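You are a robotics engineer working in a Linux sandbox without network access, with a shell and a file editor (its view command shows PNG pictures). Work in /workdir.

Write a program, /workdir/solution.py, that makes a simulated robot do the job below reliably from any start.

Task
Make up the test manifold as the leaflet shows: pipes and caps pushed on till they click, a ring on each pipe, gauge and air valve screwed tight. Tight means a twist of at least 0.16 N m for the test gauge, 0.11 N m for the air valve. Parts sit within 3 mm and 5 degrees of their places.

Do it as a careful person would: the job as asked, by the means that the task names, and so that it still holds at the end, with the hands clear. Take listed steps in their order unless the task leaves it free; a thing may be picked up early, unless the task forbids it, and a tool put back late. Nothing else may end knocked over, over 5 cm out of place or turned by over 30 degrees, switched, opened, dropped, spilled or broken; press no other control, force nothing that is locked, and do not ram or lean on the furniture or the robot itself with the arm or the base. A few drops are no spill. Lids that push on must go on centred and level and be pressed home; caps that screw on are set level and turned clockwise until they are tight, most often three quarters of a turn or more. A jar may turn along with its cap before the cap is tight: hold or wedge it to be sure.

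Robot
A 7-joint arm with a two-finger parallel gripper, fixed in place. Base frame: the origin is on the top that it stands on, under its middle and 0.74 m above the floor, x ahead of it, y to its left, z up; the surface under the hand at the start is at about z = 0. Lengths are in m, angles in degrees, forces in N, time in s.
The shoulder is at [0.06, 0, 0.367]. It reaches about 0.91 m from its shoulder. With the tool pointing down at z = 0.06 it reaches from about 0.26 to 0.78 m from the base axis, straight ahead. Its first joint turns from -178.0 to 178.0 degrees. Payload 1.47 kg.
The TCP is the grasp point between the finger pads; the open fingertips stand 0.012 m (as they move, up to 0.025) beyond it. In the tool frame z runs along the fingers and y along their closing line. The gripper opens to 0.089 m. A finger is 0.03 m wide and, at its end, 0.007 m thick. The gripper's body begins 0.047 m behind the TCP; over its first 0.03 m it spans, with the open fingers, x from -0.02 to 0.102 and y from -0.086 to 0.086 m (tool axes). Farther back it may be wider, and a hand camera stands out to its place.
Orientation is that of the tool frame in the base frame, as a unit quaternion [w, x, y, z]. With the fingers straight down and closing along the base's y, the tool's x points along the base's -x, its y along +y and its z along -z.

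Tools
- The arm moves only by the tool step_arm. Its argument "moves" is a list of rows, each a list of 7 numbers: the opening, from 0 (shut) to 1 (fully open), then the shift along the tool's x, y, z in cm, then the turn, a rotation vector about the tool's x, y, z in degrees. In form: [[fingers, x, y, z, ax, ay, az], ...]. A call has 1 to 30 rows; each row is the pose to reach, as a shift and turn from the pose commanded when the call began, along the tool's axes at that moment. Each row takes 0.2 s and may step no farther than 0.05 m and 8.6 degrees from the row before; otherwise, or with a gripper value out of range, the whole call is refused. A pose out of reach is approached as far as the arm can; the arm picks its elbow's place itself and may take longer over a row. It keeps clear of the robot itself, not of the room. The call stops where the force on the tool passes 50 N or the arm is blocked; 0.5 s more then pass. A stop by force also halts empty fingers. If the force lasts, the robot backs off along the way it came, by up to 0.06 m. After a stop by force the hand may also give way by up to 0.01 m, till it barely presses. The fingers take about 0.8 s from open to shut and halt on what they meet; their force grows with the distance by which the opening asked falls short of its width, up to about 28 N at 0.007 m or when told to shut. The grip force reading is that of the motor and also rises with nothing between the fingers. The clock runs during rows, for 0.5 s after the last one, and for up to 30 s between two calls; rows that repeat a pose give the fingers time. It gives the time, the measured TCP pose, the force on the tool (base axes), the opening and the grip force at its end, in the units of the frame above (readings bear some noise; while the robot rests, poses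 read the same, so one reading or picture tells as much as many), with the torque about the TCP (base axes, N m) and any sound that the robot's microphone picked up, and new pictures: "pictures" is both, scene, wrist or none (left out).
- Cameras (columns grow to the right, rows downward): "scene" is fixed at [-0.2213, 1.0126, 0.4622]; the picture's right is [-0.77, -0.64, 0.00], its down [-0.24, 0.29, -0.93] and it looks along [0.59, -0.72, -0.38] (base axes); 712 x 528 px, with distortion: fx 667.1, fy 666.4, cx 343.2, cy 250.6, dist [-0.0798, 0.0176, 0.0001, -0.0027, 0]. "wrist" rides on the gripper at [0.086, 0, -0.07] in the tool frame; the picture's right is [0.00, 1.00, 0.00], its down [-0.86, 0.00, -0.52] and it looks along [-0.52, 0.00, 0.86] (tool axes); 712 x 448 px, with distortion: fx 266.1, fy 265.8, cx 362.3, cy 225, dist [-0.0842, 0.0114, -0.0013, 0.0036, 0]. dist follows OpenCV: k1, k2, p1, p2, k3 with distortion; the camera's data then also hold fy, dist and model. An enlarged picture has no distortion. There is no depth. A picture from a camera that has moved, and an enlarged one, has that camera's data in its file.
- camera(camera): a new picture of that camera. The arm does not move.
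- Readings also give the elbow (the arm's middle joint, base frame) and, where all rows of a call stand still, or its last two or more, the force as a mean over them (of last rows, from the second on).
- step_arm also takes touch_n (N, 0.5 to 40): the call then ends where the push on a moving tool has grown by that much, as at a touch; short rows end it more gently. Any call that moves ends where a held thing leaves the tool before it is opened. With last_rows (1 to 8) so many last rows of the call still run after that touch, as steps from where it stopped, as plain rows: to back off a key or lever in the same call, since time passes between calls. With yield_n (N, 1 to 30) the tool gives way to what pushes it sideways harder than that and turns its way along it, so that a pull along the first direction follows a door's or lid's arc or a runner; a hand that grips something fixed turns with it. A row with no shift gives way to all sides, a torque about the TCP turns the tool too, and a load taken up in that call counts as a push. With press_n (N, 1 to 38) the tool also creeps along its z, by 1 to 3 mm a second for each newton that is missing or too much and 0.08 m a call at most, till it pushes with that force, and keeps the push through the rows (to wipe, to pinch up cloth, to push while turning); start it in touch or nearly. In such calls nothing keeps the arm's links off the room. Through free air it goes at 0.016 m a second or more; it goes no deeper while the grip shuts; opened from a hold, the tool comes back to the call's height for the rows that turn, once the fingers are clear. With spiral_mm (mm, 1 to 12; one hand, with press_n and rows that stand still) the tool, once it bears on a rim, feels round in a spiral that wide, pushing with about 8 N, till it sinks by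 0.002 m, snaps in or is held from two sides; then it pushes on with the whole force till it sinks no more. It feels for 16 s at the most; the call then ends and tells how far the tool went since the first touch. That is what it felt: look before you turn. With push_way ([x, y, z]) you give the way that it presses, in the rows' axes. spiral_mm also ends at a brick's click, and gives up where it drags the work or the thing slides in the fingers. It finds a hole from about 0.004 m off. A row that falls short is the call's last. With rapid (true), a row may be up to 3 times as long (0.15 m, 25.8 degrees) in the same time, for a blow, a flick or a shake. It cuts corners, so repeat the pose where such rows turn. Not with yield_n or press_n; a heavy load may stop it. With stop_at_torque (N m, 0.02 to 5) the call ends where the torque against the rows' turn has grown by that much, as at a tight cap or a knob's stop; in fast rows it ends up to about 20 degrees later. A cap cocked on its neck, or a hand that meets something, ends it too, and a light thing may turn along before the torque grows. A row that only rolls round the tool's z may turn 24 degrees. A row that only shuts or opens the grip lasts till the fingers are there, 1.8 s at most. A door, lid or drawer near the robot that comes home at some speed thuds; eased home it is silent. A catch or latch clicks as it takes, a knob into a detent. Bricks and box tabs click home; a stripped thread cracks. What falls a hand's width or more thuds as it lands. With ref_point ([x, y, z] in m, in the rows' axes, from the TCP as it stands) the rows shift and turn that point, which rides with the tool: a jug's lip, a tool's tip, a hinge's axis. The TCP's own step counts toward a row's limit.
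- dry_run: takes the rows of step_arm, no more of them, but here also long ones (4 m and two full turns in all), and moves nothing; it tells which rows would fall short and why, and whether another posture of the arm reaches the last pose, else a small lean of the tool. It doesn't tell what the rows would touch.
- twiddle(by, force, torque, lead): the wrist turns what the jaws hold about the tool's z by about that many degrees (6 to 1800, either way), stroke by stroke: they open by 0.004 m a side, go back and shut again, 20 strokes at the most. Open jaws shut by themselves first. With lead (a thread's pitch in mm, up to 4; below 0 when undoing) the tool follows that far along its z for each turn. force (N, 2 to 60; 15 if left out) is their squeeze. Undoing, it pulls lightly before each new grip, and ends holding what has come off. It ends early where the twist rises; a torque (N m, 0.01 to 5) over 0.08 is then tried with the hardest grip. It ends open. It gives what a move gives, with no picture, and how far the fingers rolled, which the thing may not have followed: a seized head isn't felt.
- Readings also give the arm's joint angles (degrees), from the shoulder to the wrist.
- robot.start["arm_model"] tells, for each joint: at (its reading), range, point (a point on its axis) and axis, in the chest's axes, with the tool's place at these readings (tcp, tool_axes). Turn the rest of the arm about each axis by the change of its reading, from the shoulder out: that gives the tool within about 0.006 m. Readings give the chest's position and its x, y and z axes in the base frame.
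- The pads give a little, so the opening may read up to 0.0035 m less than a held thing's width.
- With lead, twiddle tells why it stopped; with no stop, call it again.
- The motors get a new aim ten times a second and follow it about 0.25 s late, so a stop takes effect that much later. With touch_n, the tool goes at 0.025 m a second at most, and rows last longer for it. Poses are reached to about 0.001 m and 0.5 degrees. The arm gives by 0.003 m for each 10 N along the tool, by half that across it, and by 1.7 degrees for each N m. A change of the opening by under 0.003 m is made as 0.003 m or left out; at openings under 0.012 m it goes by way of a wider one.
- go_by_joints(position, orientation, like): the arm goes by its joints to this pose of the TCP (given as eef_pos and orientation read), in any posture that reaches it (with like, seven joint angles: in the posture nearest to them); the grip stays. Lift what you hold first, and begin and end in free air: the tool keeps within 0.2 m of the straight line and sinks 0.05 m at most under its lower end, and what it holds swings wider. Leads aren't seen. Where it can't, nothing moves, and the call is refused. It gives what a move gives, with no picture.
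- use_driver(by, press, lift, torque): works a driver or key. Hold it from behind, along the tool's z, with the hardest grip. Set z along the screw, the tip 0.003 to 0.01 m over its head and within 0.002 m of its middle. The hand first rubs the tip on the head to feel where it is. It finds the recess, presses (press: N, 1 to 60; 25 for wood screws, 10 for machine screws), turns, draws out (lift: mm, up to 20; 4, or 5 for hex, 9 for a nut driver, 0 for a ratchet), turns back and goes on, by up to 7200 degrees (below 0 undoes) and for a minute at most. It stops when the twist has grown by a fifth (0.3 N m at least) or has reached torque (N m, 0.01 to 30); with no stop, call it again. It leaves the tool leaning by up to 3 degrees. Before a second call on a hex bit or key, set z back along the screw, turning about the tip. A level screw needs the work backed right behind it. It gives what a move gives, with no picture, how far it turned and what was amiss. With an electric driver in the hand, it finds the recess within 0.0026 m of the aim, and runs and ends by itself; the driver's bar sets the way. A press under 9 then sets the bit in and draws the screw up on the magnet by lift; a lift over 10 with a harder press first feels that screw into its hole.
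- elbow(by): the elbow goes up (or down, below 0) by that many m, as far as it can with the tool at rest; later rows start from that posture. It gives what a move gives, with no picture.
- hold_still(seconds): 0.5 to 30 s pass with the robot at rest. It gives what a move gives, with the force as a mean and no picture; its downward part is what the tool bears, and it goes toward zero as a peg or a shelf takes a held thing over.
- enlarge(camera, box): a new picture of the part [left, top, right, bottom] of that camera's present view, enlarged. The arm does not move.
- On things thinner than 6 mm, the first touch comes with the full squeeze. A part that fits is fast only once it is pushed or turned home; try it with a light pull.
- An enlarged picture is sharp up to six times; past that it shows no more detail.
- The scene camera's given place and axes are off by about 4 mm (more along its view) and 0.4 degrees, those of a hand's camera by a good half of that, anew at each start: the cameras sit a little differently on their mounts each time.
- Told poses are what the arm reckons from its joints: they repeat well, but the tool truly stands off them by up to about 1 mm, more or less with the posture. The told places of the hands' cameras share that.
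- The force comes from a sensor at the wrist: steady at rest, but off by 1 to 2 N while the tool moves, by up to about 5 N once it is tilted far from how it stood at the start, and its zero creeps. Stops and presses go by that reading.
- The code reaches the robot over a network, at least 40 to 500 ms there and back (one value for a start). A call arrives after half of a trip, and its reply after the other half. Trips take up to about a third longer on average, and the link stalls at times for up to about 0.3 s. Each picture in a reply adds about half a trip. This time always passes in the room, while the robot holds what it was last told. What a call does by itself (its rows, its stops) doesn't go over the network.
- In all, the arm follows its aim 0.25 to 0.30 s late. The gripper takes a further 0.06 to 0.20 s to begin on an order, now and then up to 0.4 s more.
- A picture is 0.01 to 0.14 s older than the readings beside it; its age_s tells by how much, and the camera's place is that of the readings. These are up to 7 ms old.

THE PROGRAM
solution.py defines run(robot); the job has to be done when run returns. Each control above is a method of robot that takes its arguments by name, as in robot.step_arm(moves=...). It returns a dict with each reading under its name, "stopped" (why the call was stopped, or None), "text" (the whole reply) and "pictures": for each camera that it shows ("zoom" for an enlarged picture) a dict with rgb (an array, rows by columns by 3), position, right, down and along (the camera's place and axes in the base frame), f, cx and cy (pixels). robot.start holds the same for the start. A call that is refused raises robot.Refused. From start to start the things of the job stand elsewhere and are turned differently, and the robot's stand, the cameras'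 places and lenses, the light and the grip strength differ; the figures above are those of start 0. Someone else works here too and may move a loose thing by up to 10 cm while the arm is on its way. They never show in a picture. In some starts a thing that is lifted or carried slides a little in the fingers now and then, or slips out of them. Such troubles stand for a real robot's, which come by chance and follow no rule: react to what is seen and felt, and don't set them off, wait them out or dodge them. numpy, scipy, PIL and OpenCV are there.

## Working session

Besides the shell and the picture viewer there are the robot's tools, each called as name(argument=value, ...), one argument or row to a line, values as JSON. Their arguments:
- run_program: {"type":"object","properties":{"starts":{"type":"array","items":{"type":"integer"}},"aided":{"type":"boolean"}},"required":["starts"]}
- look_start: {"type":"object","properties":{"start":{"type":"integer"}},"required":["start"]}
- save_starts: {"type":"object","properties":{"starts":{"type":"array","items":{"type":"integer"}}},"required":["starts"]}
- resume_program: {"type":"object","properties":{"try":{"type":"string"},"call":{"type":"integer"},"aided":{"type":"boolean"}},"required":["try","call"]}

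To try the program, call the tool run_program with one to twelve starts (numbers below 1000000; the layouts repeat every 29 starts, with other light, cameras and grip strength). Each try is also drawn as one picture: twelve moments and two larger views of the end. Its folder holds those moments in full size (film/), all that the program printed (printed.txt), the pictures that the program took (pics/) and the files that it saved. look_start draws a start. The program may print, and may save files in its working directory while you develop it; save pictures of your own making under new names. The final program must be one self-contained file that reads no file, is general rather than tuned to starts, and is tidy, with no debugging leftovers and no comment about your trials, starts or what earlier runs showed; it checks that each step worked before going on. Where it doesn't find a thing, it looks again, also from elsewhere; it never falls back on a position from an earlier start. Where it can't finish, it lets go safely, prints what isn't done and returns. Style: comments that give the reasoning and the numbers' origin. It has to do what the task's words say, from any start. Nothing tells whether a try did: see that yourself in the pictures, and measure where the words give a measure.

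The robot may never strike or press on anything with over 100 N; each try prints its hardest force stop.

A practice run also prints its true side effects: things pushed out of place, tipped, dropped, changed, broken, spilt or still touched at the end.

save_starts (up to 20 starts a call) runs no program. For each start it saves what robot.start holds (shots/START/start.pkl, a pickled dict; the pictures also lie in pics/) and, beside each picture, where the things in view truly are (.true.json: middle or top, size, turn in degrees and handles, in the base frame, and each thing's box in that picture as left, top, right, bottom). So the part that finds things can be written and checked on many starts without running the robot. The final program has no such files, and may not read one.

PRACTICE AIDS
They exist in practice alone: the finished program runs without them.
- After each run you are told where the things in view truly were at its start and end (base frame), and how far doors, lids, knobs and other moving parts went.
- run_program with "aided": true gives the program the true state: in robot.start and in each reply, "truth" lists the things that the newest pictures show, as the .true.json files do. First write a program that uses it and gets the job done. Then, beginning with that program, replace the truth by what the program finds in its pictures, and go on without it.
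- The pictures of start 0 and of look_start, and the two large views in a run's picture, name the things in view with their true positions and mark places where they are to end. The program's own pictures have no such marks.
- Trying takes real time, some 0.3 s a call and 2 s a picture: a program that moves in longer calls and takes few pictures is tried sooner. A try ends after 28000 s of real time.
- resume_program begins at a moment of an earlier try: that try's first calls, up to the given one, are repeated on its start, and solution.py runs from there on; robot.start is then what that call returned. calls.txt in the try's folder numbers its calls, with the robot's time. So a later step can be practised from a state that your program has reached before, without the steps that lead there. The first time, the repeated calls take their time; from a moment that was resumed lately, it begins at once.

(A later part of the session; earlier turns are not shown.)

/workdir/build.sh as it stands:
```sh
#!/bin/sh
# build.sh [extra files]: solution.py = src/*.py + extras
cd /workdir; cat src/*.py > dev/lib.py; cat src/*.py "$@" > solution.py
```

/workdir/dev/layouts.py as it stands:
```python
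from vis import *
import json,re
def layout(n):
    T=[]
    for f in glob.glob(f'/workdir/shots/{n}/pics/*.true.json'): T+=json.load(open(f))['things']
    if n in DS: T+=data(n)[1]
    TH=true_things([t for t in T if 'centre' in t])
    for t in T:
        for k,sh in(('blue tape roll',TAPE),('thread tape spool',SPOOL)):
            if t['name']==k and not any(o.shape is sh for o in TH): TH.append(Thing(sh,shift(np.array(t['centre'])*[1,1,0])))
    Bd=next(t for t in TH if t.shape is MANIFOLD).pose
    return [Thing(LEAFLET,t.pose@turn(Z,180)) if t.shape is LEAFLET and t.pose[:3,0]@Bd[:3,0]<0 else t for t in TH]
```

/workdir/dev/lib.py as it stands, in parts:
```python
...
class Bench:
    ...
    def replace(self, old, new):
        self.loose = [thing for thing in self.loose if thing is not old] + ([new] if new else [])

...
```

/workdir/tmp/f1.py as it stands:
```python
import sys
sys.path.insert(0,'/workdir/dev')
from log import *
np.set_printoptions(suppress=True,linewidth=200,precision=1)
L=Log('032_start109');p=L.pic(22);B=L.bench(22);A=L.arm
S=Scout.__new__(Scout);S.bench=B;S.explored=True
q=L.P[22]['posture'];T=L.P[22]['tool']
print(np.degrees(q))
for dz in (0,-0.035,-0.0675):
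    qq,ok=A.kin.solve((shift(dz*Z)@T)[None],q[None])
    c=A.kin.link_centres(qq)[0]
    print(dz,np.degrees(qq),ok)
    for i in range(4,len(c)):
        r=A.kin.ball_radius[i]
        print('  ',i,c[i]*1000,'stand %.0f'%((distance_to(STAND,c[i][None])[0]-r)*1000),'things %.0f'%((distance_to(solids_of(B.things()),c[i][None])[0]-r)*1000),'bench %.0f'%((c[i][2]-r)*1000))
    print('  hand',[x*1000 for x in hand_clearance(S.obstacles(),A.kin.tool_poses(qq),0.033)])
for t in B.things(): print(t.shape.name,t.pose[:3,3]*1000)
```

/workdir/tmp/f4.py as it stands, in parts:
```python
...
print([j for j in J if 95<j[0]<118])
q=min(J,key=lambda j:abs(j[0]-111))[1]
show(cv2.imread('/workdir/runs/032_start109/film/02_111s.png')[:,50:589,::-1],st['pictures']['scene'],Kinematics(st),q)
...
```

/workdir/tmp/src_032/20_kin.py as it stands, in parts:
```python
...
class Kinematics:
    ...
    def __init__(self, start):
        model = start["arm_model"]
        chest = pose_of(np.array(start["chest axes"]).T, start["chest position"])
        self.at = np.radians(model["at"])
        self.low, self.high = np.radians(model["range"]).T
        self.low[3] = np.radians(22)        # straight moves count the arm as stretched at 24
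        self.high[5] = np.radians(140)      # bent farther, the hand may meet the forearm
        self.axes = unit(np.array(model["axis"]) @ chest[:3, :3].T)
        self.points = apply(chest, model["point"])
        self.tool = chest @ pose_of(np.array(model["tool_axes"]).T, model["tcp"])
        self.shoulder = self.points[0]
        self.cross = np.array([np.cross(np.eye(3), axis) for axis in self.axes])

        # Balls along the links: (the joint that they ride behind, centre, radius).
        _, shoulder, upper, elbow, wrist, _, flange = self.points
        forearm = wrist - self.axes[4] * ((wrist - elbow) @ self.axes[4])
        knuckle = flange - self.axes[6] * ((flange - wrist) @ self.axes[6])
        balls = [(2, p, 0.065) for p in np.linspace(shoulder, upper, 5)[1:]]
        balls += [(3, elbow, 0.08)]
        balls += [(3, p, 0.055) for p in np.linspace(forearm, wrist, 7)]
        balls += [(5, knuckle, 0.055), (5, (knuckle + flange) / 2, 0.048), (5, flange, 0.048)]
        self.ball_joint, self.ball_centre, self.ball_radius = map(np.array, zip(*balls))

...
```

View /workdir/tmp/a.png

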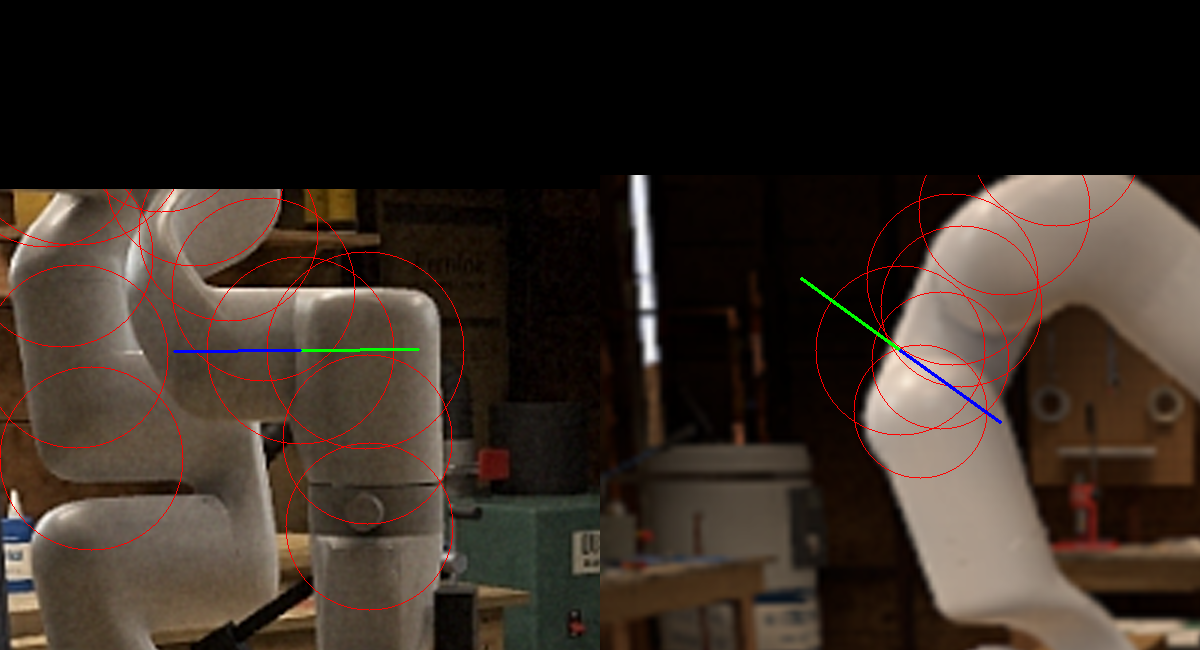

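```bash
cd /workdir && export OMP_NUM_THREADS=1 OPENBLAS_NUM_THREADS=1 && python - <<'EOF'
p='src/20_kin.py';s=open(p).read()
a="""        balls += [(5, knuckle, 0.055),"""
b="""        # The forearm's last 0.1 m passes to one side of the wrist, and stands out by 85 mm there.
        balls += [(4, wrist - 0.055 * self.axes[5] - back * self.axes[4], 0.045) for back in (0, 0.05, 0.1)]
        balls += [(5, knuckle, 0.055),"""
assert s.count(a)==1
open(p,'w').write(s.replace(a,b))
EOF
./build.sh && cd dev && sed -i 's/q=min(J,key=lambda j:abs(j\[0\]-111))\[1\]/q=min(J,key=lambda j:abs(j[0]-103))[1]/' ../tmp/f4.py && timeout 200 python ../tmp/f4.py && timeout 200 python ../tmp/f1.py | sed -n 34,50p; cat ../two.sh; cat dry.py | head -60
```

```text
[(100.7, [6.0, 24.0, 0.0, 139.0, 32.0, 4.0, 6.0]), (102.7, [25.0, 37.0, -2.0, 151.0, 66.0, -46.0, 11.0]), (116.4, [24.0, 0.0, -1.0, 141.0, 113.0, -47.0, -55.0])]
-0.0675 [[ 40.   65.7   5.1 133.5 -66.2 -61.6 -22.5]] [ True]
   4 [277.7 189.3 440.3] stand 70 things 70 bench 360
   5 [330.6 239.9 415.1] stand 95 things 95 bench 360
   6 [313.9 230.6 361.3] stand 95 things 95 bench 306
   7 [297.2 221.3 307.5] stand 95 things 95 bench 253
   8 [280.4 212.1 253.7] stand 95 things 95 bench 199
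   9 [263.7 202.8 200. ] stand 95 things 63 bench 145
   10 [246.9 193.5 146.2] stand 66 things 38 bench 91
   11 [230.2 184.2  92.4] stand 40 things 27 bench 37
   12 [279.4 200.7  74.3] stand 99 things -13 bench 29
   13 [294.1 208.8 121.4] stand 105 things 1 bench 76
   14 [308.7 217.  168.5] stand 105 things 30 bench 123
   15 [237.7 229.1 153.3] stand 60 things 33 bench 98
   16 [216.5 265.4 129.2] stand 49 things 42 bench 81
   17 [195.4 301.7 105. ] stand 52 things 56 bench 57
  hand [array([6.1]), array([5.])]
leaflet [637.2 305.6   1.9]
#!/bin/bash
# two.sh script args...: runs script on half of the args in each of two processes
export OMP_NUM_THREADS=1 OPENBLAS_NUM_THREADS=1; s=$1; shift; a=("$@"); h=$(( (${#a[@]}+1)/2 ))
timeout ${T:-560} python $s "${a[@]:0:$h}" > tmp/a.txt 2>&1 & timeout ${T:-560} python $s "${a[@]:$h}" > tmp/b.txt 2>&1; wait; cat tmp/a.txt tmp/b.txt
"""whole job with a kinematic fake robot and perfect vision: dry.py layout..."""
from log import *
lib.Scout.study=lambda s,p,a:p
from layouts import layout
import time,traceback,os
np.set_printoptions(suppress=True,linewidth=200)
class Kin(Fake):
    def __init__(s,n):
        super().__init__(n);s.k=Kinematics(s.start);s.q=np.radians(s.start['joint angles']);s.w=FULL_OPENING;s.T=s.k.tool_poses(s.q[None])[0];s.hold=.016;s.n=0;s.tz=0
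    def rep(s,stopped=None):
        x,y,z,w=Rotation.from_matrix(s.T[:3,:3]).as_quat()
        return {'orientation':[w,x,y,z],'eef_pos':s.T[:3,3],'joint angles':np.degrees(s.q),'grip_width':s.w,'contact_force':[0,0,0],'wrist_torque':[0,0,s.tz],'stopped':stopped,'text':'','heard':'snap' if any(f.name=='press_home' for f in traceback.extract_stack()) else ''}
    def go_by_joints(s,position,orientation,like):
        s.n+=1;s.q=np.radians(like);s.T=s.k.tool_poses(s.q[None])[0];return s.rep()
    def step_arm(s,moves,**k):
        T0=s.T
        for m in moves[::3]+moves[-1:]:
            s.T=T0@motion(np.r_[np.radians(m[4:]),np.array(m[1:4])/100]);q,ok=s.k.solve(s.T[None],s.q[None],spare=0);s.q=q[0]
        if not ok[0]: s.job.notes.append('SHORT')
        s.w=max(m[0]*FULL_OPENING,s.hold);s.tz=int(s.w==s.hold)
        return s.rep('touch' if k.get('touch_n')==4 and s.T[2,3]>T0[2,3] else None)
def bench_of(n):
    for d in sorted(glob.glob('/workdir/runs/*/log.pkl'))[::-1]:
        if int(d.split('start')[1].split('/')[0])%29==n:
            f=d.replace('log.pkl','bench.pkl')
            if not os.path.exists(f):
                P=pickle.load(open(d,'rb'));pickle.dump(max((p['loose'] for p in P[:16]),key=len),open(f,'wb'))
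            L=[Thing(SH[a],p) for a,p in pickle.load(open(f,'rb'))]
            Bd=[t.pose for t in L if t.shape is MANIFOLD]
            if len(L)>17: return [spun(t,[180])[0] if t.shape is LEAFLET and t.pose[:3,0]@Bd[0][:3,0]<0 else t for t in L]
    L=layout(n);b=[t for t in L if t.shape is MANIFOLD]
    if not b: return None
    if not any(t.shape is LEAFLET for t in L): L.append(Thing(LEAFLET,b[0].pose@at(0,283)))
    rng=np.random.default_rng(n)
    for sh,c in KIT.items():
        while sum(t.shape is sh for t in L)<c:
            R=turn(Z,rng.uniform(0,360))@sh.rests[0];P=b[0].pose@at(rng.uniform(-420,470),rng.uniform(-300,150))@shift(-apply(R,sh.corners)[:,2].min()*Z)@R
            if distance_to(STAND+solids_of(L),P[:3,3]+np.array([[0,0,.01],[0,0,.07]])).min()>.06 and np.hypot(*P[:2,3])<.78: L.append(Thing(sh,P))
    return L
def dry(n):
    L=bench_of(n)
    if not L: return
    r=Kin(n);J=Job(r);r.job=J;S=J.scout;B=J.bench;B.loose=L;B.place_peg_block();S.explored=True;J.notes=[];A=J.arm
    S.eye.shoot=lambda p:None;B.update=lambda *a:None;S.check_board=lambda *a:None
    def confirm(t):
        r.hold=A.opening-12*MM if traceback.extract_stack()[-2].name!='screw' else SCREW_HOLDS[t.shape][1]*MM
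        return t
    S.confirm=confirm
    S.sight_in=lambda st,held:(A.pose@held,apply(B.board,np.array([*st.place,st.mouth])*MM))
    def inspect(st):
        S.look(apply(B.board,np.array([*st.place,(st.home+st.mouth)/2])*MM)+st.shape.middle,.07,.22,45,unhidden=True)
        B.fitted[st]=Thing(st.shape,at(*st.place,st.home));return B.fitted[st]
    S.inspect=inspect;pu=J.push;J.push=lambda m:pu(m) if m>10 else setattr(J,'is_home',False);J.holds_fast=lambda:True
    rt=A.route
    def route(goal):
        try:
            t=time.time();R=rt(goal)
            if time.time()-t>3 or len(R)>3: J.notes.append(f'slow route {time.time()-t:.0f}s {len(R)} stops {traceback.extract_stack()[-4].name} {np.degrees(A.posture).round()} {np.degrees(goal).round()}')
            return R
        except Setback:
```

View /workdir/tmp/a.png

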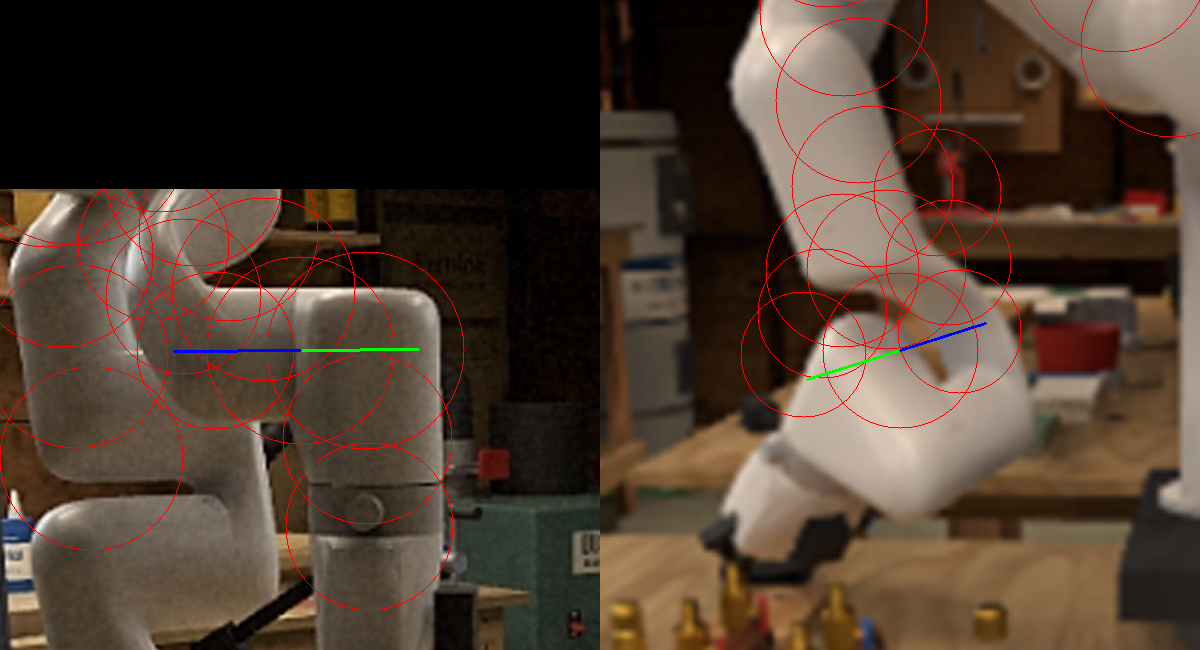

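```bash
cd /workdir && (T=1500 ./two.sh dev/dry.py 0 1 2 3 4 6 7 8 9 10 11 12 13 14 15 16 17 18 19 20 21 22 23 24 25 26 28 | cut -c1-260)
```

```text
Still running in the background as job /tmp/bash_jobs.1000/20499d1ac50d (pid 14950).
```

```bash
cat /tmp/bash_jobs.1000/20499d1ac50d/stdout /tmp/bash_jobs.1000/20499d1ac50d/stderr
```

```text
0 54s 110 joint moves
1 62s 98 joint moves
2 64s 92 joint moves
3 50s 104 joint moves
4 36s 109 joint moves
6 50s 104 joint moves
7 38s 98 joint moves
8 28s 98 joint moves
9 66s 120 joint moves 
   slow route 10s 6 stops pick [-47. -16.  -0. 157.   0.  51.   0.] [-105.   37.   73.  150.  113.  -39. -169.] 
   slow route 16s 5 stops insert [-102.   33.   70.  149.  117.  -35. -173.] [-40. -18.  -0. 155.   0.  43.  35.]
10 44s 112 joint moves 
   slow route 1s 4 stops insert [ -46.   36.   -3.  161. -101.  -41.  -24.] [-15.  60.  56. 100.   1.  63.  27.]
11 47s 97 joint moves
12 27s 95 joint moves
13 49s 107 joint moves
14 55s 110 joint moves 
   slow route 3s 3 stops insert [ -3.   5.   2. 167. -54.  50. -10.] [-54.  20.   0. 112.  15.  90.  15.]
15 72s 91 joint moves
16 36s 92 joint moves
17 42s 101 joint moves
18 67s 99 joint moves
19 51s 98 joint moves
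20 40s 92 joint moves
21 43s 102 joint moves
22 47s 108 joint moves
23 90s 134 joint moves 
   NOROUTE pick [[189.0, 166.0, 134.0], [199.0, 73.0, 92.0]] gaps [30.  6.] [ 25.  42.  49. 130. 141. -64.  24.] [ 34.   1.  -0. 166.  -8.  43.  -4.] 
   slow route 1s 4 stops pick [ 25.  42.  49. 130. 141. -64.  24.] [ -61.   25.   45.  154.   -6.   52. -157.]
24 38s 96 joint moves
25 47s 98 joint moves
26 42s 97 joint moves
28 44s 99 joint moves 
   slow route 4s 3 stops insert [ -9.  17.  57. 153. 140. -22. -80.] [  31.   -7.   -0.  144.   -0.   43. -134.]
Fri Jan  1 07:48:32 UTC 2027
```

```bash
cd /workdir && ./build.sh && cp -r src tmp/src_033 && grep -n "truth\|open(\|pickle\|import " solution.py
```

```text
11:import contextlib
12:import heapq
13:import itertools
14:from collections import namedtuple
15:from functools import cached_property, lru_cache
17:import cv2
18:import numpy as np
19:from scipy.spatial.transform import Rotation
20:from scipy.stats import qmc
```

run_program(
  starts=[116,117,118,119,120,121,122,123,124,125,126,127],
  aided=false,
)

```text
start 116: the program ran to its end; ended at 1376 s after 731 calls; force stops 0; side effects: none; picture: runs/033_start116/film.png
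truly, at the start (base frame, m): black crimp ring middle [0.517, 0.611, 0.004], turned -76.0 degrees; black crimp ring middle [0.191, 0.346, 0.004], turned -85.0 degrees; black crimp ring middle [0.36, 0.723, 0.004], turned 36.0 degrees; black crimp ring middle [0.307, 0.584, 0.004], turned -130.0 degrees; blue pipe stub middle [0.367, 0.621, 0.061], turned -89.0 degrees; blue pipe stub middle [0.427, 0.571, 0.061], turned -89.0 degrees; red pipe stub middle [0.367, 0.571, 0.061], turned -89.0 degrees; red pipe stub middle [0.427, 0.621, 0.061], turned -89.0 degrees; push-fit cap middle [0.476, 0.227, 0.014], turned -172.0 degrees; push-fit cap middle [0.308, 0.094, 0.014], turned 158.0 degrees; push-fit cap middle [0.361, -0.076, 0.014], turned 72.0 degrees; push-fit cap middle [0.221, -0.084, 0.014], turned -161.0 degrees; test gauge middle [0.328, 0.011, 0.012], turned -50.0 degrees; air valve middle [0.149, 0.079, 0.009], turned -141.0 degrees; gauge block middle [0.42, 0.04, 0.01], turned -90.0 degrees; leaflet middle [0.621, 0.315, 0.133], turned -92.0 degrees
truly, at the end (base frame, m): black crimp ring middle [0.31, 0.34, 0.086], turned 77.0 degrees; black crimp ring middle [0.39, 0.295, 0.086], turned -28.0 degrees; black crimp ring middle [0.39, 0.205, 0.086], turned -4.0 degrees; black crimp ring middle [0.31, 0.25, 0.086], turned -50.0 degrees; blue pipe stub middle [0.31, 0.34, 0.125], turned 89.0 degrees; blue pipe stub middle [0.31, 0.25, 0.125], turned 121.0 degrees; red pipe stub middle [0.39, 0.295, 0.125], turned 90.0 degrees; red pipe stub middle [0.39, 0.205, 0.125], turned 90.0 degrees; push-fit cap middle [0.39, 0.205, 0.159], turned 98.0 degrees; push-fit cap middle [0.31, 0.34, 0.159], turned 69.0 degrees; push-fit cap middle [0.31, 0.25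, 0.159], turned -17.0 degrees; push-fit cap middle [0.39, 0.295, 0.159], turned 108.0 degrees; test gauge middle [0.39, 0.385, 0.097], turned -91.0 degrees; air valve middle [0.31, 0.43, 0.083], turned 66.0 degrees; manifold board middle [0.35, 0.32, 0.041], turned -90.0 degrees; leaflet middle [0.621, 0.315, 0.133], turned -92.0 degrees
air valve: the fingers did not close on the air valve
The manifold is made up.

start 117: the program ran to its end; ended at 1667 s after 809 calls; force stops 0; side effects: none; picture: runs/033_start117/film.png
truly, at the start (base frame, m): black crimp ring middle [0.645, -0.404, 0.004], turned -18.0 degrees; black crimp ring middle [0.452, -0.463, 0.004], turned 140.0 degrees; black crimp ring middle [0.64, -0.538, 0.004], turned -57.0 degrees; black crimp ring middle [0.455, -0.168, 0.004], turned -137.0 degrees; blue pipe stub middle [0.652, -0.267, 0.061], turned 173.0 degrees; blue pipe stub middle [0.595, -0.321, 0.061], turned 173.0 degrees; red pipe stub middle [0.602, -0.261, 0.061], turned 173.0 degrees; red pipe stub middle [0.645, -0.327, 0.061], turned 173.0 degrees; push-fit cap middle [0.401, -0.179, 0.014], turned 135.0 degrees; push-fit cap middle [0.14, -0.303, 0.014], turned 26.0 degrees; push-fit cap middle [0.01, -0.621, 0.014], turned -22.0 degrees; push-fit cap middle [-0.028, -0.216, 0.014], turned -82.0 degrees; test gauge middle [0.348, -0.478, 0.012], turned -140.0 degrees; air valve middle [0.215, -0.155, 0.009], turned -144.0 degrees; gauge block middle [0.09, -0.42, 0.01], turned 180.0 degrees; manifold board middle [0.37, -0.35, 0.041], turned 180.0 degrees
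truly, at the end (base frame, m): black crimp ring middle [0.255, -0.39, 0.086], turned 101.0 degrees; black crimp ring middle [0.39, -0.31, 0.086], turned -151.0 degrees; black crimp ring middle [0.3, -0.309, 0.086], turned 91.0 degrees; black crimp ring middle [0.345, -0.389, 0.086], turned 161.0 degrees; blue pipe stub middle [0.3, -0.31, 0.125], turned 0.0 degrees; blue pipe stub middle [0.39, -0.309, 0.125], turned 0.0 degrees; red pipe stub middle [0.255, -0.39, 0.125], turned 0.0 degrees; red pipe stub middle [0.345, -0.389, 0.125], turned 0.0 degrees; push-fit cap middle [0.3, -0.31, 0.159], turned -45.0 degrees; push-fit cap middle [0.255, -0.39, 0.159], turned -155.0 degrees; push-fit cap middle [0.39, -0.309, 0.159], turned 158.0 degrees; push-fit cap middle [0.345, -0.389, 0.159], turned 97.0 degrees; test gauge middle [0.435, -0.389, 0.097], turned -179.0 degrees; air valve middle [0.48, -0.309, 0.083], turned 4.0 degrees; manifold board middle [0.37, -0.349, 0.041], turned -180.0 degrees; leaflet middle [0.321, -0.634, 0.133], turned -180.0 degrees
test gauge: the fingers did not close on the test gauge
ring: the ring does not go on
The manifold is made up.

start 118: the program ran to its end; ended at 1630 s after 826 calls; force stops 0; side effects: none; picture: runs/033_start118/film.png
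truly, at the start (base frame, m): black crimp ring middle [0.108, 0.321, 0.004], turned 137.0 degrees; black crimp ring middle [0.072, 0.498, 0.004], turned -57.0 degrees; black crimp ring middle [0.085, 0.454, 0.004], turned -150.0 degrees; black crimp ring middle [0.136, 0.516, 0.004], turned -80.0 degrees; blue pipe stub middle [0.289, 0.55, 0.061], turned -103.0 degrees; blue pipe stub middle [0.335, 0.487, 0.061], turned -103.0 degrees; red pipe stub middle [0.277, 0.501, 0.061], turned -103.0 degrees; red pipe stub middle [0.347, 0.536, 0.061], turned -103.0 degrees; push-fit cap middle [0.132, 0.262, 0.014], turned -40.0 degrees; push-fit cap middle [0.393, -0.031, 0.014], turned -89.0 degrees; push-fit cap middle [0.386, 0.266, 0.014], turned 31.0 degrees; push-fit cap middle [0.388, 0.151, 0.014], turned 68.0 degrees; test gauge middle [0.361, -0.178, 0.012], turned 168.0 degrees; air valve middle [0.197, -0.152, 0.009], turned 61.0 degrees; leaflet middle [0.527, 0.268, 0.133], turned -87.0 degrees; manifold board middle [0.25, 0.27, 0.041], turned -90.0 degrees
truly, at the end (base frame, m): black crimp ring middle [0.29, 0.243, 0.086], turned 79.0 degrees; black crimp ring middle [0.289, 0.153, 0.086], turned 13.0 degrees; black crimp ring middle [0.21, 0.289, 0.086], turned 151.0 degrees; black crimp ring middle [0.21, 0.199, 0.086], turned 19.0 degrees; blue pipe stub middle [0.21, 0.289, 0.125], turned 91.0 degrees; blue pipe stub middle [0.21, 0.199, 0.125], turned -104.0 degrees; red pipe stub middle [0.29, 0.243, 0.125], turned 90.0 degrees; red pipe stub middle [0.289, 0.153, 0.125], turned 180.0 degrees; push-fit cap middle [0.21, 0.289, 0.159], turned -129.0 degrees; push-fit cap middle [0.29, 0.243, 0.159], turned -172.0 degrees; push-fit cap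 middle [0.289, 0.153, 0.159], turned -59.0 degrees; push-fit cap middle [0.21, 0.199, 0.159], turned 174.0 degrees; test gauge middle [0.29, 0.333, 0.097], turned -91.0 degrees; air valve middle [0.211, 0.379, 0.083], turned 59.0 degrees; manifold board middle [0.25, 0.268, 0.041], turned -90.0 degrees; leaflet middle [0.527, 0.268, 0.133], turned -87.0 degrees
ring: the fingers did not close on the ring
ring: the part slipped out of the fingers
ring: the ring does not go on
ring: the part slipped out of the fingers
The manifold is made up.

start 119: the program ran to its end; ended at 1437 s after 727 calls; force stops 1, the hardest at 57 N; side effects: none; picture: runs/033_start119/film.png
truly, at the start (base frame, m): black crimp ring middle [0.467, 0.247, 0.004], turned -1.0 degrees; black crimp ring middle [0.593, 0.379, 0.004], turned -62.0 degrees; black crimp ring middle [0.5, -0.128, 0.004], turned -31.0 degrees; black crimp ring middle [0.682, 0.337, 0.004], turned 109.0 degrees; blue pipe stub middle [0.606, 0.246, 0.061], turned -129.0 degrees; blue pipe stub middle [0.622, 0.169, 0.061], turned -129.0 degrees; red pipe stub middle [0.575, 0.207, 0.061], turned -129.0 degrees; red pipe stub middle [0.653, 0.208, 0.061], turned -129.0 degrees; push-fit cap middle [0.35, 0.094, 0.014], turned -2.0 degrees; push-fit cap middle [0.25, 0.051, 0.014], turned -2.0 degrees; push-fit cap middle [0.16, -0.201, 0.014], turned -134.0 degrees; push-fit cap middle [0.216, -0.13, 0.014], turned 47.0 degrees; test gauge middle [0.256, -0.176, 0.012], turned 134.0 degrees; air valve middle [0.408, -0.172, 0.009], turned -39.0 degrees; manifold board middle [0.438, 0.014, 0.041], turned -135.0 degrees; peg block middle [0.614, 0.208, 0.017], turned -129.0 degrees
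truly, at the end (base frame, m): black crimp ring middle [0.424, 0.056, 0.086], turned 76.0 degrees; black crimp ring middle [0.36, -0.008, 0.086], turned -169.0 degrees; black crimp ring middle [0.385, -0.095, 0.086], turned 162.0 degrees; black crimp ring middle [0.448, -0.032, 0.086], turned 23.0 degrees; blue pipe stub middle [0.424, 0.057, 0.125], turned 45.0 degrees; blue pipe stub middle [0.36, -0.007, 0.125], turned 45.0 degrees; red pipe stub middle [0.385, -0.096, 0.125], turned 44.0 degrees; red pipe stub middle [0.449, -0.032, 0.125], turned 60.0 degrees; push-fit cap middle [0.424, 0.057, 0.159], turned -137.0 degrees; push-fit cap middle [0.385, -0.096, 0.159], turned -139.0 degrees; push-fit cap middle [0.36, -0.007, 0.159], turned -166.0 degrees; push-fit cap middle [0.449, -0.032, 0.159], turned -74.0 degrees; test gauge middle [0.512, 0.032, 0.097], turned -135.0 degrees; air valve middle [0.487, 0.12, 0.083], turned 74.0 degrees; manifold board middle [0.438, 0.014, 0.041], turned -135.0 degrees; leaflet middle [0.635, -0.183, 0.133], turned -135.0 degrees
air valve: a joint move ended early: the force on the tool passed its limit at 57 N (the readings are from after the stop); the commanded pose is now the measured one
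The manifold is made up.

start 120: the program ran to its end; ended at 1330 s after 714 calls; force stops 0; side effects: none; picture: runs/033_start120/film.png
truly, at the start (base frame, m): black crimp ring middle [0.238, -0.066, 0.004], turned 93.0 degrees; black crimp ring middle [0.368, 0.278, 0.004], turned 117.0 degrees; black crimp ring middle [0.188, -0.168, 0.004], turned -142.0 degrees; black crimp ring middle [0.291, 0.285, 0.004], turned 115.0 degrees; blue pipe stub middle [0.327, 0.155, 0.061], turned -97.0 degrees; blue pipe stub middle [0.38, 0.097, 0.061], turned -97.0 degrees; red pipe stub middle [0.321, 0.105, 0.061], turned -97.0 degrees; red pipe stub middle [0.387, 0.147, 0.061], turned -97.0 degrees; push-fit cap middle [0.196, 0.03, 0.014], turned 8.0 degrees; push-fit cap middle [0.137, -0.396, 0.014], turned 97.0 degrees; push-fit cap middle [0.546, -0.419, 0.014], turned -77.0 degrees; push-fit cap middle [0.18, -0.119, 0.014], turned -54.0 degrees; test gauge middle [0.453, -0.555, 0.012], turned -28.0 degrees; air valve middle [0.34, -0.372, 0.009], turned -133.0 degrees; leaflet middle [0.616, -0.133, 0.133], turned -92.0 degrees; manifold board middle [0.35, -0.13, 0.041], turned -90.0 degrees
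truly, at the end (base frame, m): black crimp ring middle [0.39, -0.154, 0.086], turned -169.0 degrees; black crimp ring middle [0.31, -0.2, 0.086], turned -43.0 degrees; black crimp ring middle [0.39, -0.244, 0.086], turned -61.0 degrees; black crimp ring middle [0.309, -0.109, 0.086], turned 22.0 degrees; blue pipe stub middle [0.309, -0.11, 0.125], turned 180.0 degrees; blue pipe stub middle [0.31, -0.2, 0.125], turned 120.0 degrees; red pipe stub middle [0.39, -0.154, 0.125], turned 165.0 degrees; red pipe stub middle [0.39, -0.244, 0.125], turned 151.0 degrees; push-fit cap middle [0.309, -0.11, 0.159], turned -82.0 degrees; push-fit cap middle [0.39, -0.154, 0.159], turned 7.0 degrees; push-fit cap middle [0.39, -0.244, 0.159], turned -61.0 degrees; push-fit cap middle [0.31, -0.2, 0.159], turned -144.0 degrees; test gauge middle [0.389, -0.064, 0.097], turned -90.0 degrees; air valve middle [0.309, -0.02, 0.083], turned 169.0 degrees; manifold board middle [0.349, -0.129, 0.041], turned -90.0 degrees; gauge block middle [0.42, -0.41, 0.01], turned -90.0 degrees
ring: the fingers did not close on the ring
The manifold is made up.

start 121: the program ran to its end; ended at 1345 s after 700 calls; force stops 0; side effects: none; picture: runs/033_start121/film.png
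truly, at the start (base frame, m): black crimp ring middle [0.66, 0.249, 0.004], turned 56.0 degrees; black crimp ring middle [0.542, 0.125, 0.004], turned -143.0 degrees; black crimp ring middle [0.62, 0.212, 0.004], turned -155.0 degrees; black crimp ring middle [0.36, 0.257, 0.004], turned 94.0 degrees; blue pipe stub middle [0.683, 0.122, 0.061], turned -137.0 degrees; blue pipe stub middle [0.687, 0.044, 0.061], turned -137.0 degrees; red pipe stub middle [0.646, 0.088, 0.061], turned -137.0 degrees; red pipe stub middle [0.724, 0.078, 0.061], turned -137.0 degrees; push-fit cap middle [0.375, 0.143, 0.014], turned 81.0 degrees; push-fit cap middle [0.21, -0.122, 0.014], turned -154.0 degrees; push-fit cap middle [0.268, -0.012, 0.014], turned -133.0 degrees; push-fit cap middle [0.164, -0.082, 0.014], turned 132.0 degrees; test gauge middle [0.311, -0.385, 0.012], turned -70.0 degrees; air valve middle [0.14, -0.223, 0.009], turned 80.0 degrees; leaflet middle [0.671, -0.227, 0.133], turned -135.0 degrees; gauge block middle [0.29, -0.304, 0.01], turned -135.0 degrees
truly, at the end (base frame, m): black crimp ring middle [0.424, -0.015, 0.086], turned 141.0 degrees; black crimp ring middle [0.385, -0.167, 0.086], turned -73.0 degrees; black crimp ring middle [0.361, -0.079, 0.086], turned -100.0 degrees; black crimp ring middle [0.449, -0.104, 0.086], turned 98.0 degrees; blue pipe stub middle [0.424, -0.015, 0.125], turned 45.0 degrees; blue pipe stub middle [0.361, -0.079, 0.125], turned 45.0 degrees; red pipe stub middle [0.449, -0.104, 0.125], turned 45.0 degrees; red pipe stub middle [0.385, -0.167, 0.125], turned 45.0 degrees; push-fit cap middle [0.424, -0.015, 0.159], turned 52.0 degrees; push-fit cap middle [0.361, -0.079, 0.159], turned 132.0 degrees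; push-fit cap middle [0.385, -0.167, 0.159], turned 91.0 degrees; push-fit cap middle [0.449, -0.104, 0.159], turned -3.0 degrees; test gauge middle [0.513, -0.04, 0.097], turned -137.0 degrees; air valve middle [0.488, 0.049, 0.083], turned 101.0 degrees; manifold board middle [0.438, -0.058, 0.041], turned -135.0 degrees; leaflet middle [0.671, -0.227, 0.133], turned -135.0 degrees
The manifold is made up.

start 122: the program ran to its end; ended at 1345 s after 688 calls; force stops 0; side effects: none; picture: runs/033_start122/film.png
truly, at the start (base frame, m): black crimp ring middle [0.294, 0.105, 0.004], turned -33.0 degrees; black crimp ring middle [0.375, 0.066, 0.004], turned 36.0 degrees; black crimp ring middle [0.446, 0.192, 0.004], turned -96.0 degrees; black crimp ring middle [0.467, 0.295, 0.004], turned 2.0 degrees; blue pipe stub middle [0.604, 0.221, 0.061], turned -151.0 degrees; blue pipe stub middle [0.589, 0.145, 0.061], turned -151.0 degrees; red pipe stub middle [0.56, 0.197, 0.061], turned -151.0 degrees; red pipe stub middle [0.633, 0.169, 0.061], turned -151.0 degrees; push-fit cap middle [0.198, -0.142, 0.014], turned -66.0 degrees; push-fit cap middle [0.42, -0.251, 0.014], turned -130.0 degrees; push-fit cap middle [0.455, -0.217, 0.014], turned 76.0 degrees; push-fit cap middle [0.267, -0.18, 0.014], turned 95.0 degrees; test gauge middle [0.208, -0.439, 0.012], turned 179.0 degrees; air valve middle [0.533, -0.18, 0.009], turned 165.0 degrees; manifold board middle [0.438, -0.057, 0.041], turned -135.0 degrees; peg block middle [0.597, 0.183, 0.017], turned -151.0 degrees
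truly, at the end (base frame, m): black crimp ring middle [0.423, -0.014, 0.086], turned -126.0 degrees; black crimp ring middle [0.449, -0.102, 0.086], turned 60.0 degrees; black crimp ring middle [0.385, -0.166, 0.086], turned -74.0 degrees; black crimp ring middle [0.36, -0.079, 0.086], turned -72.0 degrees; blue pipe stub middle [0.424, -0.014, 0.125], turned 46.0 degrees; blue pipe stub middle [0.36, -0.078, 0.125], turned 46.0 degrees; red pipe stub middle [0.449, -0.102, 0.125], turned 46.0 degrees; red pipe stub middle [0.385, -0.166, 0.125], turned 45.0 degrees; push-fit cap middle [0.36, -0.078, 0.159], turned -157.0 degrees; push-fit cap middle [0.449, -0.102, 0.159], turned 96.0 degrees; push-fit cap middle [0.424, -0.014, 0.159], turned -59.0 degrees; push-fit cap middle [0.385, -0.166, 0.159], turned -40.0 degrees; test gauge middle [0.512, -0.038, 0.097], turned -135.0 degrees; air valve middle [0.487, 0.05, 0.083], turned 88.0 degrees; manifold board middle [0.438, -0.057, 0.041], turned -135.0 degrees; leaflet middle [0.659, -0.255, 0.133], turned -135.0 degrees
The manifold is made up.

start 123: the program ran to its end; ended at 1611 s after 707 calls; force stops 0; side effects: none; picture: runs/033_start123/film.png
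truly, at the start (base frame, m): black crimp ring middle [0.421, 0.443, 0.004], turned -47.0 degrees; black crimp ring middle [0.369, 0.694, 0.004], turned 28.0 degrees; black crimp ring middle [0.091, 0.559, 0.004], turned 2.0 degrees; black crimp ring middle [0.114, 0.459, 0.004], turned 90.0 degrees; blue pipe stub middle [0.235, 0.6, 0.061], turned -103.0 degrees; blue pipe stub middle [0.283, 0.537, 0.061], turned -103.0 degrees; red pipe stub middle [0.224, 0.551, 0.061], turned -103.0 degrees; red pipe stub middle [0.294, 0.586, 0.061], turned -103.0 degrees; push-fit cap middle [0.176, 0.028, 0.014], turned -56.0 degrees; push-fit cap middle [0.345, -0.069, 0.014], turned 15.0 degrees; push-fit cap middle [0.186, 0.267, 0.014], turned -9.0 degrees; push-fit cap middle [0.451, 0.046, 0.014], turned 35.0 degrees; test gauge middle [0.327, 0.094, 0.039], turned -89.0 degrees; air valve middle [0.295, -0.034, 0.009], turned 167.0 degrees; gauge block middle [0.37, 0.04, 0.01], turned -90.0 degrees; leaflet middle [0.575, 0.331, 0.133], turned -89.0 degrees
truly, at the end (base frame, m): black crimp ring middle [0.259, 0.339, 0.086], turned -142.0 degrees; black crimp ring middle [0.34, 0.294, 0.086], turned 151.0 degrees; black crimp ring middle [0.26, 0.249, 0.086], turned 151.0 degrees; black crimp ring middle [0.339, 0.204, 0.086], turned -148.0 degrees; blue pipe stub middle [0.26, 0.339, 0.125], turned 98.0 degrees; blue pipe stub middle [0.26, 0.249, 0.125], turned 91.0 degrees; red pipe stub middle [0.34, 0.294, 0.125], turned 91.0 degrees; red pipe stub middle [0.339, 0.204, 0.125], turned 90.0 degrees; push-fit cap middle [0.26, 0.249, 0.159], turned -135.0 degrees; push-fit cap middle [0.26, 0.339, 0.159], turned -76.0 degrees; push-fit cap middle [0.339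, 0.204, 0.159], turned -99.0 degrees; push-fit cap middle [0.34, 0.294, 0.159], turned -55.0 degrees; test gauge middle [0.34, 0.384, 0.097], turned -90.0 degrees; air valve middle [0.26, 0.429, 0.083], turned 149.0 degrees; manifold board middle [0.3, 0.319, 0.041], turned -90.0 degrees; leaflet middle [0.575, 0.331, 0.133], turned -89.0 degrees
cap: the part slipped out of the fingers
The manifold is made up.

start 124: the program ran to its end; ended at 1422 s after 710 calls; force stops 0; side effects: none; picture: runs/033_start124/film.png
truly, at the start (base frame, m): black crimp ring middle [0.748, 0.254, 0.004], turned 82.0 degrees; black crimp ring middle [0.48, 0.207, 0.004], turned 46.0 degrees; black crimp ring middle [0.544, -0.043, 0.004], turned 170.0 degrees; black crimp ring middle [0.593, 0.26, 0.004], turned -50.0 degrees; blue pipe stub middle [0.642, 0.222, 0.061], turned -143.0 degrees; blue pipe stub middle [0.639, 0.144, 0.061], turned -143.0 degrees; red pipe stub middle [0.602, 0.191, 0.061], turned -143.0 degrees; red pipe stub middle [0.678, 0.174, 0.061], turned -143.0 degrees; push-fit cap middle [0.312, 0.177, 0.014], turned 177.0 degrees; push-fit cap middle [0.253, -0.088, 0.014], turned 66.0 degrees; push-fit cap middle [0.455, -0.162, 0.014], turned 54.0 degrees; push-fit cap middle [0.177, -0.108, 0.014], turned -34.0 degrees; test gauge middle [0.147, -0.232, 0.012], turned -17.0 degrees; air valve middle [0.498, -0.122, 0.009], turned -27.0 degrees; manifold board middle [0.438, 0.014, 0.041], turned -135.0 degrees; leaflet middle [0.645, -0.195, 0.133], turned -136.0 degrees
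truly, at the end (base frame, m): black crimp ring middle [0.45, -0.032, 0.086], turned -107.0 degrees; black crimp ring middle [0.425, 0.057, 0.086], turned -17.0 degrees; black crimp ring middle [0.386, -0.095, 0.086], turned -39.0 degrees; black crimp ring middle [0.361, -0.007, 0.086], turned -133.0 degrees; blue pipe stub middle [0.425, 0.057, 0.125], turned 45.0 degrees; blue pipe stub middle [0.361, -0.007, 0.125], turned 45.0 degrees; red pipe stub middle [0.449, -0.032, 0.125], turned 45.0 degrees; red pipe stub middle [0.386, -0.095, 0.125], turned 44.0 degrees; push-fit cap middle [0.386, -0.095, 0.159], turned 42.0 degrees; push-fit cap middle [0.361, -0.007, 0.159], turned -70.0 degrees; push-fit cap middle [0.425, 0.057, 0.159], turned -77.0 degrees; push-fit cap middle [0.449, -0.032, 0.159], turned -169.0 degrees; test gauge middle [0.513, 0.032, 0.097], turned -133.0 degrees; air valve middle [0.488, 0.12, 0.083], turned 103.0 degrees; manifold board middle [0.439, 0.014, 0.041], turned -135.0 degrees; leaflet middle [0.645, -0.195, 0.133], turned -136.0 degrees
air valve: the part slipped out of the fingers
The manifold is made up.

start 125: the program ran to its end; ended at 1883 s after 958 calls; force stops 0; side effects: none; picture: runs/033_start125/film.png
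truly, at the start (base frame, m): black crimp ring middle [0.448, 0.151, 0.004], turned 111.0 degrees; black crimp ring middle [0.343, -0.019, 0.004], turned -97.0 degrees; black crimp ring middle [0.286, 0.192, 0.004], turned -28.0 degrees; blue pipe stub middle [0.322, 0.108, 0.061], turned -82.0 degrees; blue pipe stub middle [0.388, 0.066, 0.061], turned -82.0 degrees; red pipe stub middle [0.329, 0.058, 0.061], turned -82.0 degrees; red pipe stub middle [0.381, 0.116, 0.061], turned -82.0 degrees; push-fit cap middle [0.494, -0.314, 0.014], turned 2.0 degrees; push-fit cap middle [0.266, -0.455, 0.014], turned 169.0 degrees; push-fit cap middle [0.239, -0.188, 0.014], turned -96.0 degrees; push-fit cap middle [0.296, -0.51, 0.014], turned 35.0 degrees; test gauge middle [0.606, -0.47, 0.012], turned 132.0 degrees; air valve middle [0.53, -0.591, 0.009], turned 47.0 degrees; leaflet middle [0.635, -0.192, 0.133], turned -91.0 degrees; manifold board middle [0.35, -0.23, 0.041], turned -90.0 degrees; peg block middle [0.355, 0.087, 0.017], turned -82.0 degrees
truly, at the end (base frame, m): black crimp ring middle [0.387, -0.254, 0.086], turned 9.0 degrees; black crimp ring middle [0.307, -0.209, 0.086], turned -72.0 degrees; black crimp ring middle [0.388, -0.343, 0.086], turned -120.0 degrees; black crimp ring middle [0.308, -0.299, 0.086], turned -136.0 degrees; blue pipe stub middle [0.307, -0.209, 0.125], turned 90.0 degrees; blue pipe stub middle [0.308, -0.299, 0.125], turned 164.0 degrees; red pipe stub middle [0.387, -0.254, 0.125], turned 91.0 degrees; red pipe stub middle [0.388, -0.344, 0.125], turned -180.0 degrees; push-fit cap middle [0.308, -0.299, 0.159], turned -104.0 degrees; push-fit cap middle [0.307, -0.209, 0.159], turned 140.0 degrees; push-fit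 cap middle [0.388, -0.344, 0.159], turned 178.0 degrees; push-fit cap middle [0.387, -0.254, 0.159], turned 24.0 degrees; test gauge middle [0.387, -0.164, 0.097], turned -92.0 degrees; air valve middle [0.307, -0.119, 0.083], turned -14.0 degrees; manifold board middle [0.347, -0.229, 0.041], turned -90.0 degrees; gauge block middle [0.42, -0.51, 0.01], turned -90.0 degrees
ring: the ring does not go on
ring: the ring does not go on
ring: the ring does not go on
cap: the part slipped out of the fingers
The manifold is made up.

start 126: the program ran to its end; ended at 1321 s after 694 calls; force stops 0; side effects: none; picture: runs/033_start126/film.png
truly, at the start (base frame, m): black crimp ring middle [0.225, 0.462, 0.004], turned 74.0 degrees; black crimp ring middle [0.237, 0.395, 0.004], turned -143.0 degrees; black crimp ring middle [0.154, 0.391, 0.004], turned 42.0 degrees; black crimp ring middle [0.196, 0.625, 0.004], turned -5.0 degrees; blue pipe stub middle [0.376, 0.592, 0.061], turned -94.0 degrees; blue pipe stub middle [0.432, 0.538, 0.061], turned -94.0 degrees; red pipe stub middle [0.372, 0.542, 0.061], turned -94.0 degrees; red pipe stub middle [0.435, 0.588, 0.061], turned -94.0 degrees; push-fit cap middle [0.228, 0.214, 0.014], turned -132.0 degrees; push-fit cap middle [0.502, 0.228, 0.014], turned -172.0 degrees; push-fit cap middle [0.24, 0.343, 0.014], turned -79.0 degrees; push-fit cap middle [0.18, 0.028, 0.014], turned 178.0 degrees; test gauge middle [0.304, 0.061, 0.012], turned -52.0 degrees; air valve middle [0.479, 0.299, 0.009], turned -170.0 degrees; manifold board middle [0.35, 0.32, 0.041], turned -90.0 degrees; gauge block middle [0.42, 0.04, 0.01], turned -90.0 degrees
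truly, at the end (base frame, m): black crimp ring middle [0.39, 0.205, 0.086], turned 43.0 degrees; black crimp ring middle [0.311, 0.25, 0.086], turned -122.0 degrees; black crimp ring middle [0.391, 0.295, 0.086], turned -162.0 degrees; black crimp ring middle [0.311, 0.34, 0.086], turned -179.0 degrees; blue pipe stub middle [0.311, 0.34, 0.125], turned 105.0 degrees; blue pipe stub middle [0.311, 0.25, 0.125], turned 90.0 degrees; red pipe stub middle [0.391, 0.295, 0.125], turned 90.0 degrees; red pipe stub middle [0.39, 0.205, 0.125], turned 90.0 degrees; push-fit cap middle [0.39, 0.205, 0.159], turned 137.0 degrees; push-fit cap middle [0.311, 0.34, 0.159], turned 99.0 degrees; push-fit cap middle [0.311, 0.25, 0.159], turned -169.0 degrees; push-fit cap middle [0.391, 0.295, 0.159], turned 88.0 degrees; test gauge middle [0.391, 0.385, 0.097], turned -89.0 degrees; air valve middle [0.311, 0.43, 0.083], turned 60.0 degrees; manifold board middle [0.351, 0.32, 0.041], turned -90.0 degrees; leaflet middle [0.638, 0.325, 0.133], turned -88.0 degrees
The manifold is made up.

start 127: the program ran to its end; ended at 1425 s after 681 calls; force stops 0; side effects: none; picture: runs/033_start127/film.png
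truly, at the start (base frame, m): black crimp ring middle [0.468, 0.198, 0.004], turned 172.0 degrees; black crimp ring middle [0.375, 0.071, 0.004], turned -60.0 degrees; black crimp ring middle [0.417, 0.149, 0.004], turned 68.0 degrees; black crimp ring middle [0.59, 0.247, 0.004], turned 163.0 degrees; blue pipe stub middle [0.645, 0.173, 0.061], turned -104.0 degrees; blue pipe stub middle [0.691, 0.11, 0.061], turned -104.0 degrees; red pipe stub middle [0.633, 0.125, 0.061], turned -104.0 degrees; red pipe stub middle [0.703, 0.159, 0.061], turned -104.0 degrees; push-fit cap middle [0.517, -0.169, 0.014], turned -157.0 degrees; push-fit cap middle [0.467, -0.186, 0.014], turned -27.0 degrees; push-fit cap middle [0.285, -0.193, 0.014], turned -130.0 degrees; push-fit cap middle [0.096, -0.174, 0.014], turned 160.0 degrees; test gauge middle [0.175, -0.352, 0.012], turned -48.0 degrees; air valve middle [0.423, -0.246, 0.009], turned 104.0 degrees; peg block middle [0.668, 0.142, 0.017], turned -104.0 degrees; manifold board middle [0.438, -0.057, 0.041], turned -135.0 degrees
truly, at the end (base frame, m): black crimp ring middle [0.424, -0.014, 0.086], turned -123.0 degrees; black crimp ring middle [0.45, -0.102, 0.086], turned 165.0 degrees; black crimp ring middle [0.361, -0.077, 0.086], turned 123.0 degrees; black crimp ring middle [0.386, -0.166, 0.086], turned -64.0 degrees; blue pipe stub middle [0.424, -0.013, 0.125], turned 45.0 degrees; blue pipe stub middle [0.361, -0.077, 0.125], turned 45.0 degrees; red pipe stub middle [0.449, -0.102, 0.125], turned 45.0 degrees; red pipe stub middle [0.386, -0.166, 0.125], turned 45.0 degrees; push-fit cap middle [0.424, -0.013, 0.159], turned 69.0 degrees; push-fit cap middle [0.361, -0.077, 0.159], turned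 -164.0 degrees; push-fit cap middle [0.449, -0.102, 0.159], turned 94.0 degrees; push-fit cap middle [0.386, -0.166, 0.159], turned 39.0 degrees; test gauge middle [0.513, -0.038, 0.097], turned -135.0 degrees; air valve middle [0.488, 0.05, 0.083], turned -23.0 degrees; manifold board middle [0.438, -0.056, 0.041], turned -135.0 degrees; leaflet middle [0.627, -0.283, 0.133], turned -134.0 degrees
ring: the fingers did not close on the ring
The manifold is made up.
```

```bash
cd /workdir; ls runs/033_start119 runs/033_start119/pics | head -70 | tr '\n' ' '; echo; sed -n 95,175p runs/033_start119/calls.txt | tr '\n' ';'
```

```text
runs/033_start119: calls.txt film film.png pics printed.txt solution.py  runs/033_start119/pics: 000_scene.json 000_scene.png 000_wrist.json 000_wrist.png 005_zoom.json 005_zoom.png 009_zoom.json 009_zoom.png 012_zoom.json 012_zoom.png 016_zoom.json 016_zoom.png 022_zoom.json 022_zoom.png 025_zoom.json 025_zoom.png 029_zoom.json 029_zoom.png 033_zoom.json 033_zoom.png 037_zoom.json 037_zoom.png 043_zoom.json 043_zoom.png 050_zoom.json 050_zoom.png 054_zoom.json 054_zoom.png 059_zoom.json 059_zoom.png 079_zoom.json 079_zoom.png 084_zoom.json 084_zoom.png 094_zoom.json 094_zoom.png 110_zoom.json 110_zoom.png 111_zoom.json 111_zoom.png 116_zoom.json 116_zoom.png 172_zoom.json 172_zoom.png 173_zoom.json 173_zoom.png 176_zoom.json 176_zoom.png 181_zoom.json 181_zoom.png 197_zoom.json 197_zoom.png 201_zoom.json 201_zoom.png 212_zoom.json 212_zoom.png 229_zoom.json 229_zoom.png 233_zoom.json 233_zoom.png 236_zoom.json 
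95 203.2 s step_arm;96 204.5 s step_arm;97 206.2 s step_arm;98 214.1 s step_arm;99 215.8 s step_arm;100 219.3 s step_arm;101 220.6 s step_arm;102 222.3 s step_arm;103 231.8 s step_arm;104 233.1 s step_arm;105 235.0 s step_arm;106 238.5 s step_arm;107 239.8 s step_arm;108 241.9 s step_arm;109 251.4 s step_arm;110 252.9 s step_arm;111 254.6 s step_arm;112 258.1 s step_arm;113 259.4 s step_arm;114 261.2 s step_arm;115 270.7 s step_arm;116 272.2 s step_arm;117 273.9 s step_arm;118 277.4 s step_arm;119 278.6 s step_arm;120 280.5 s step_arm;121 289.6 s step_arm;122 291.0 s step_arm;123 292.7 s step_arm;124 296.2 s step_arm;125 297.5 s step_arm;126 299.3 s step_arm;127 308.4 s step_arm;128 309.6 s step_arm;129 311.1 s step_arm;130 312.6 s step_arm;131 314.2 s step_arm;132 315.8 s step_arm;133 317.3 s step_arm;134 318.8 s step_arm;135 320.3 s step_arm;136 321.8 s step_arm;137 323.5 s step_arm;138 325.6 s step_arm;139 327.6 s go_by_joints;140 329.5 s go_by_joints;141 330.6 s step_arm;142 330.8 s enlarge;143 331.1 s enlarge;144 336.0 s go_by_joints;145 337.3 s step_arm;146 337.4 s enlarge;147 341.9 s step_arm;148 343.4 s go_by_joints;149 344.5 s step_arm;150 344.7 s enlarge;151 346.2 s step_arm;152 349.9 s step_arm;153 351.9 s step_arm;154 354.0 s step_arm;155 355.5 s go_by_joints;156 358.5 s go_by_joints;157 360.4 s go_by_joints;158 361.5 s step_arm;159 364.6 s step_arm;160 367.6 s step_arm;161 369.3 s step_arm;162 371.4 s step_arm;163 373.1 s go_by_joints;164 374.2 s step_arm;165 374.4 s enlarge;166 378.6 s step_arm;167 382.5 s go_by_joints;168 383.6 s step_arm;169 383.8 s enlarge;170 385.3 s step_arm;171 389.0 s step_arm;172 391.0 s step_arm;173 393.1 s step_arm;174 394.8 s go_by_joints;175 396.3 s go_by_joints;
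```

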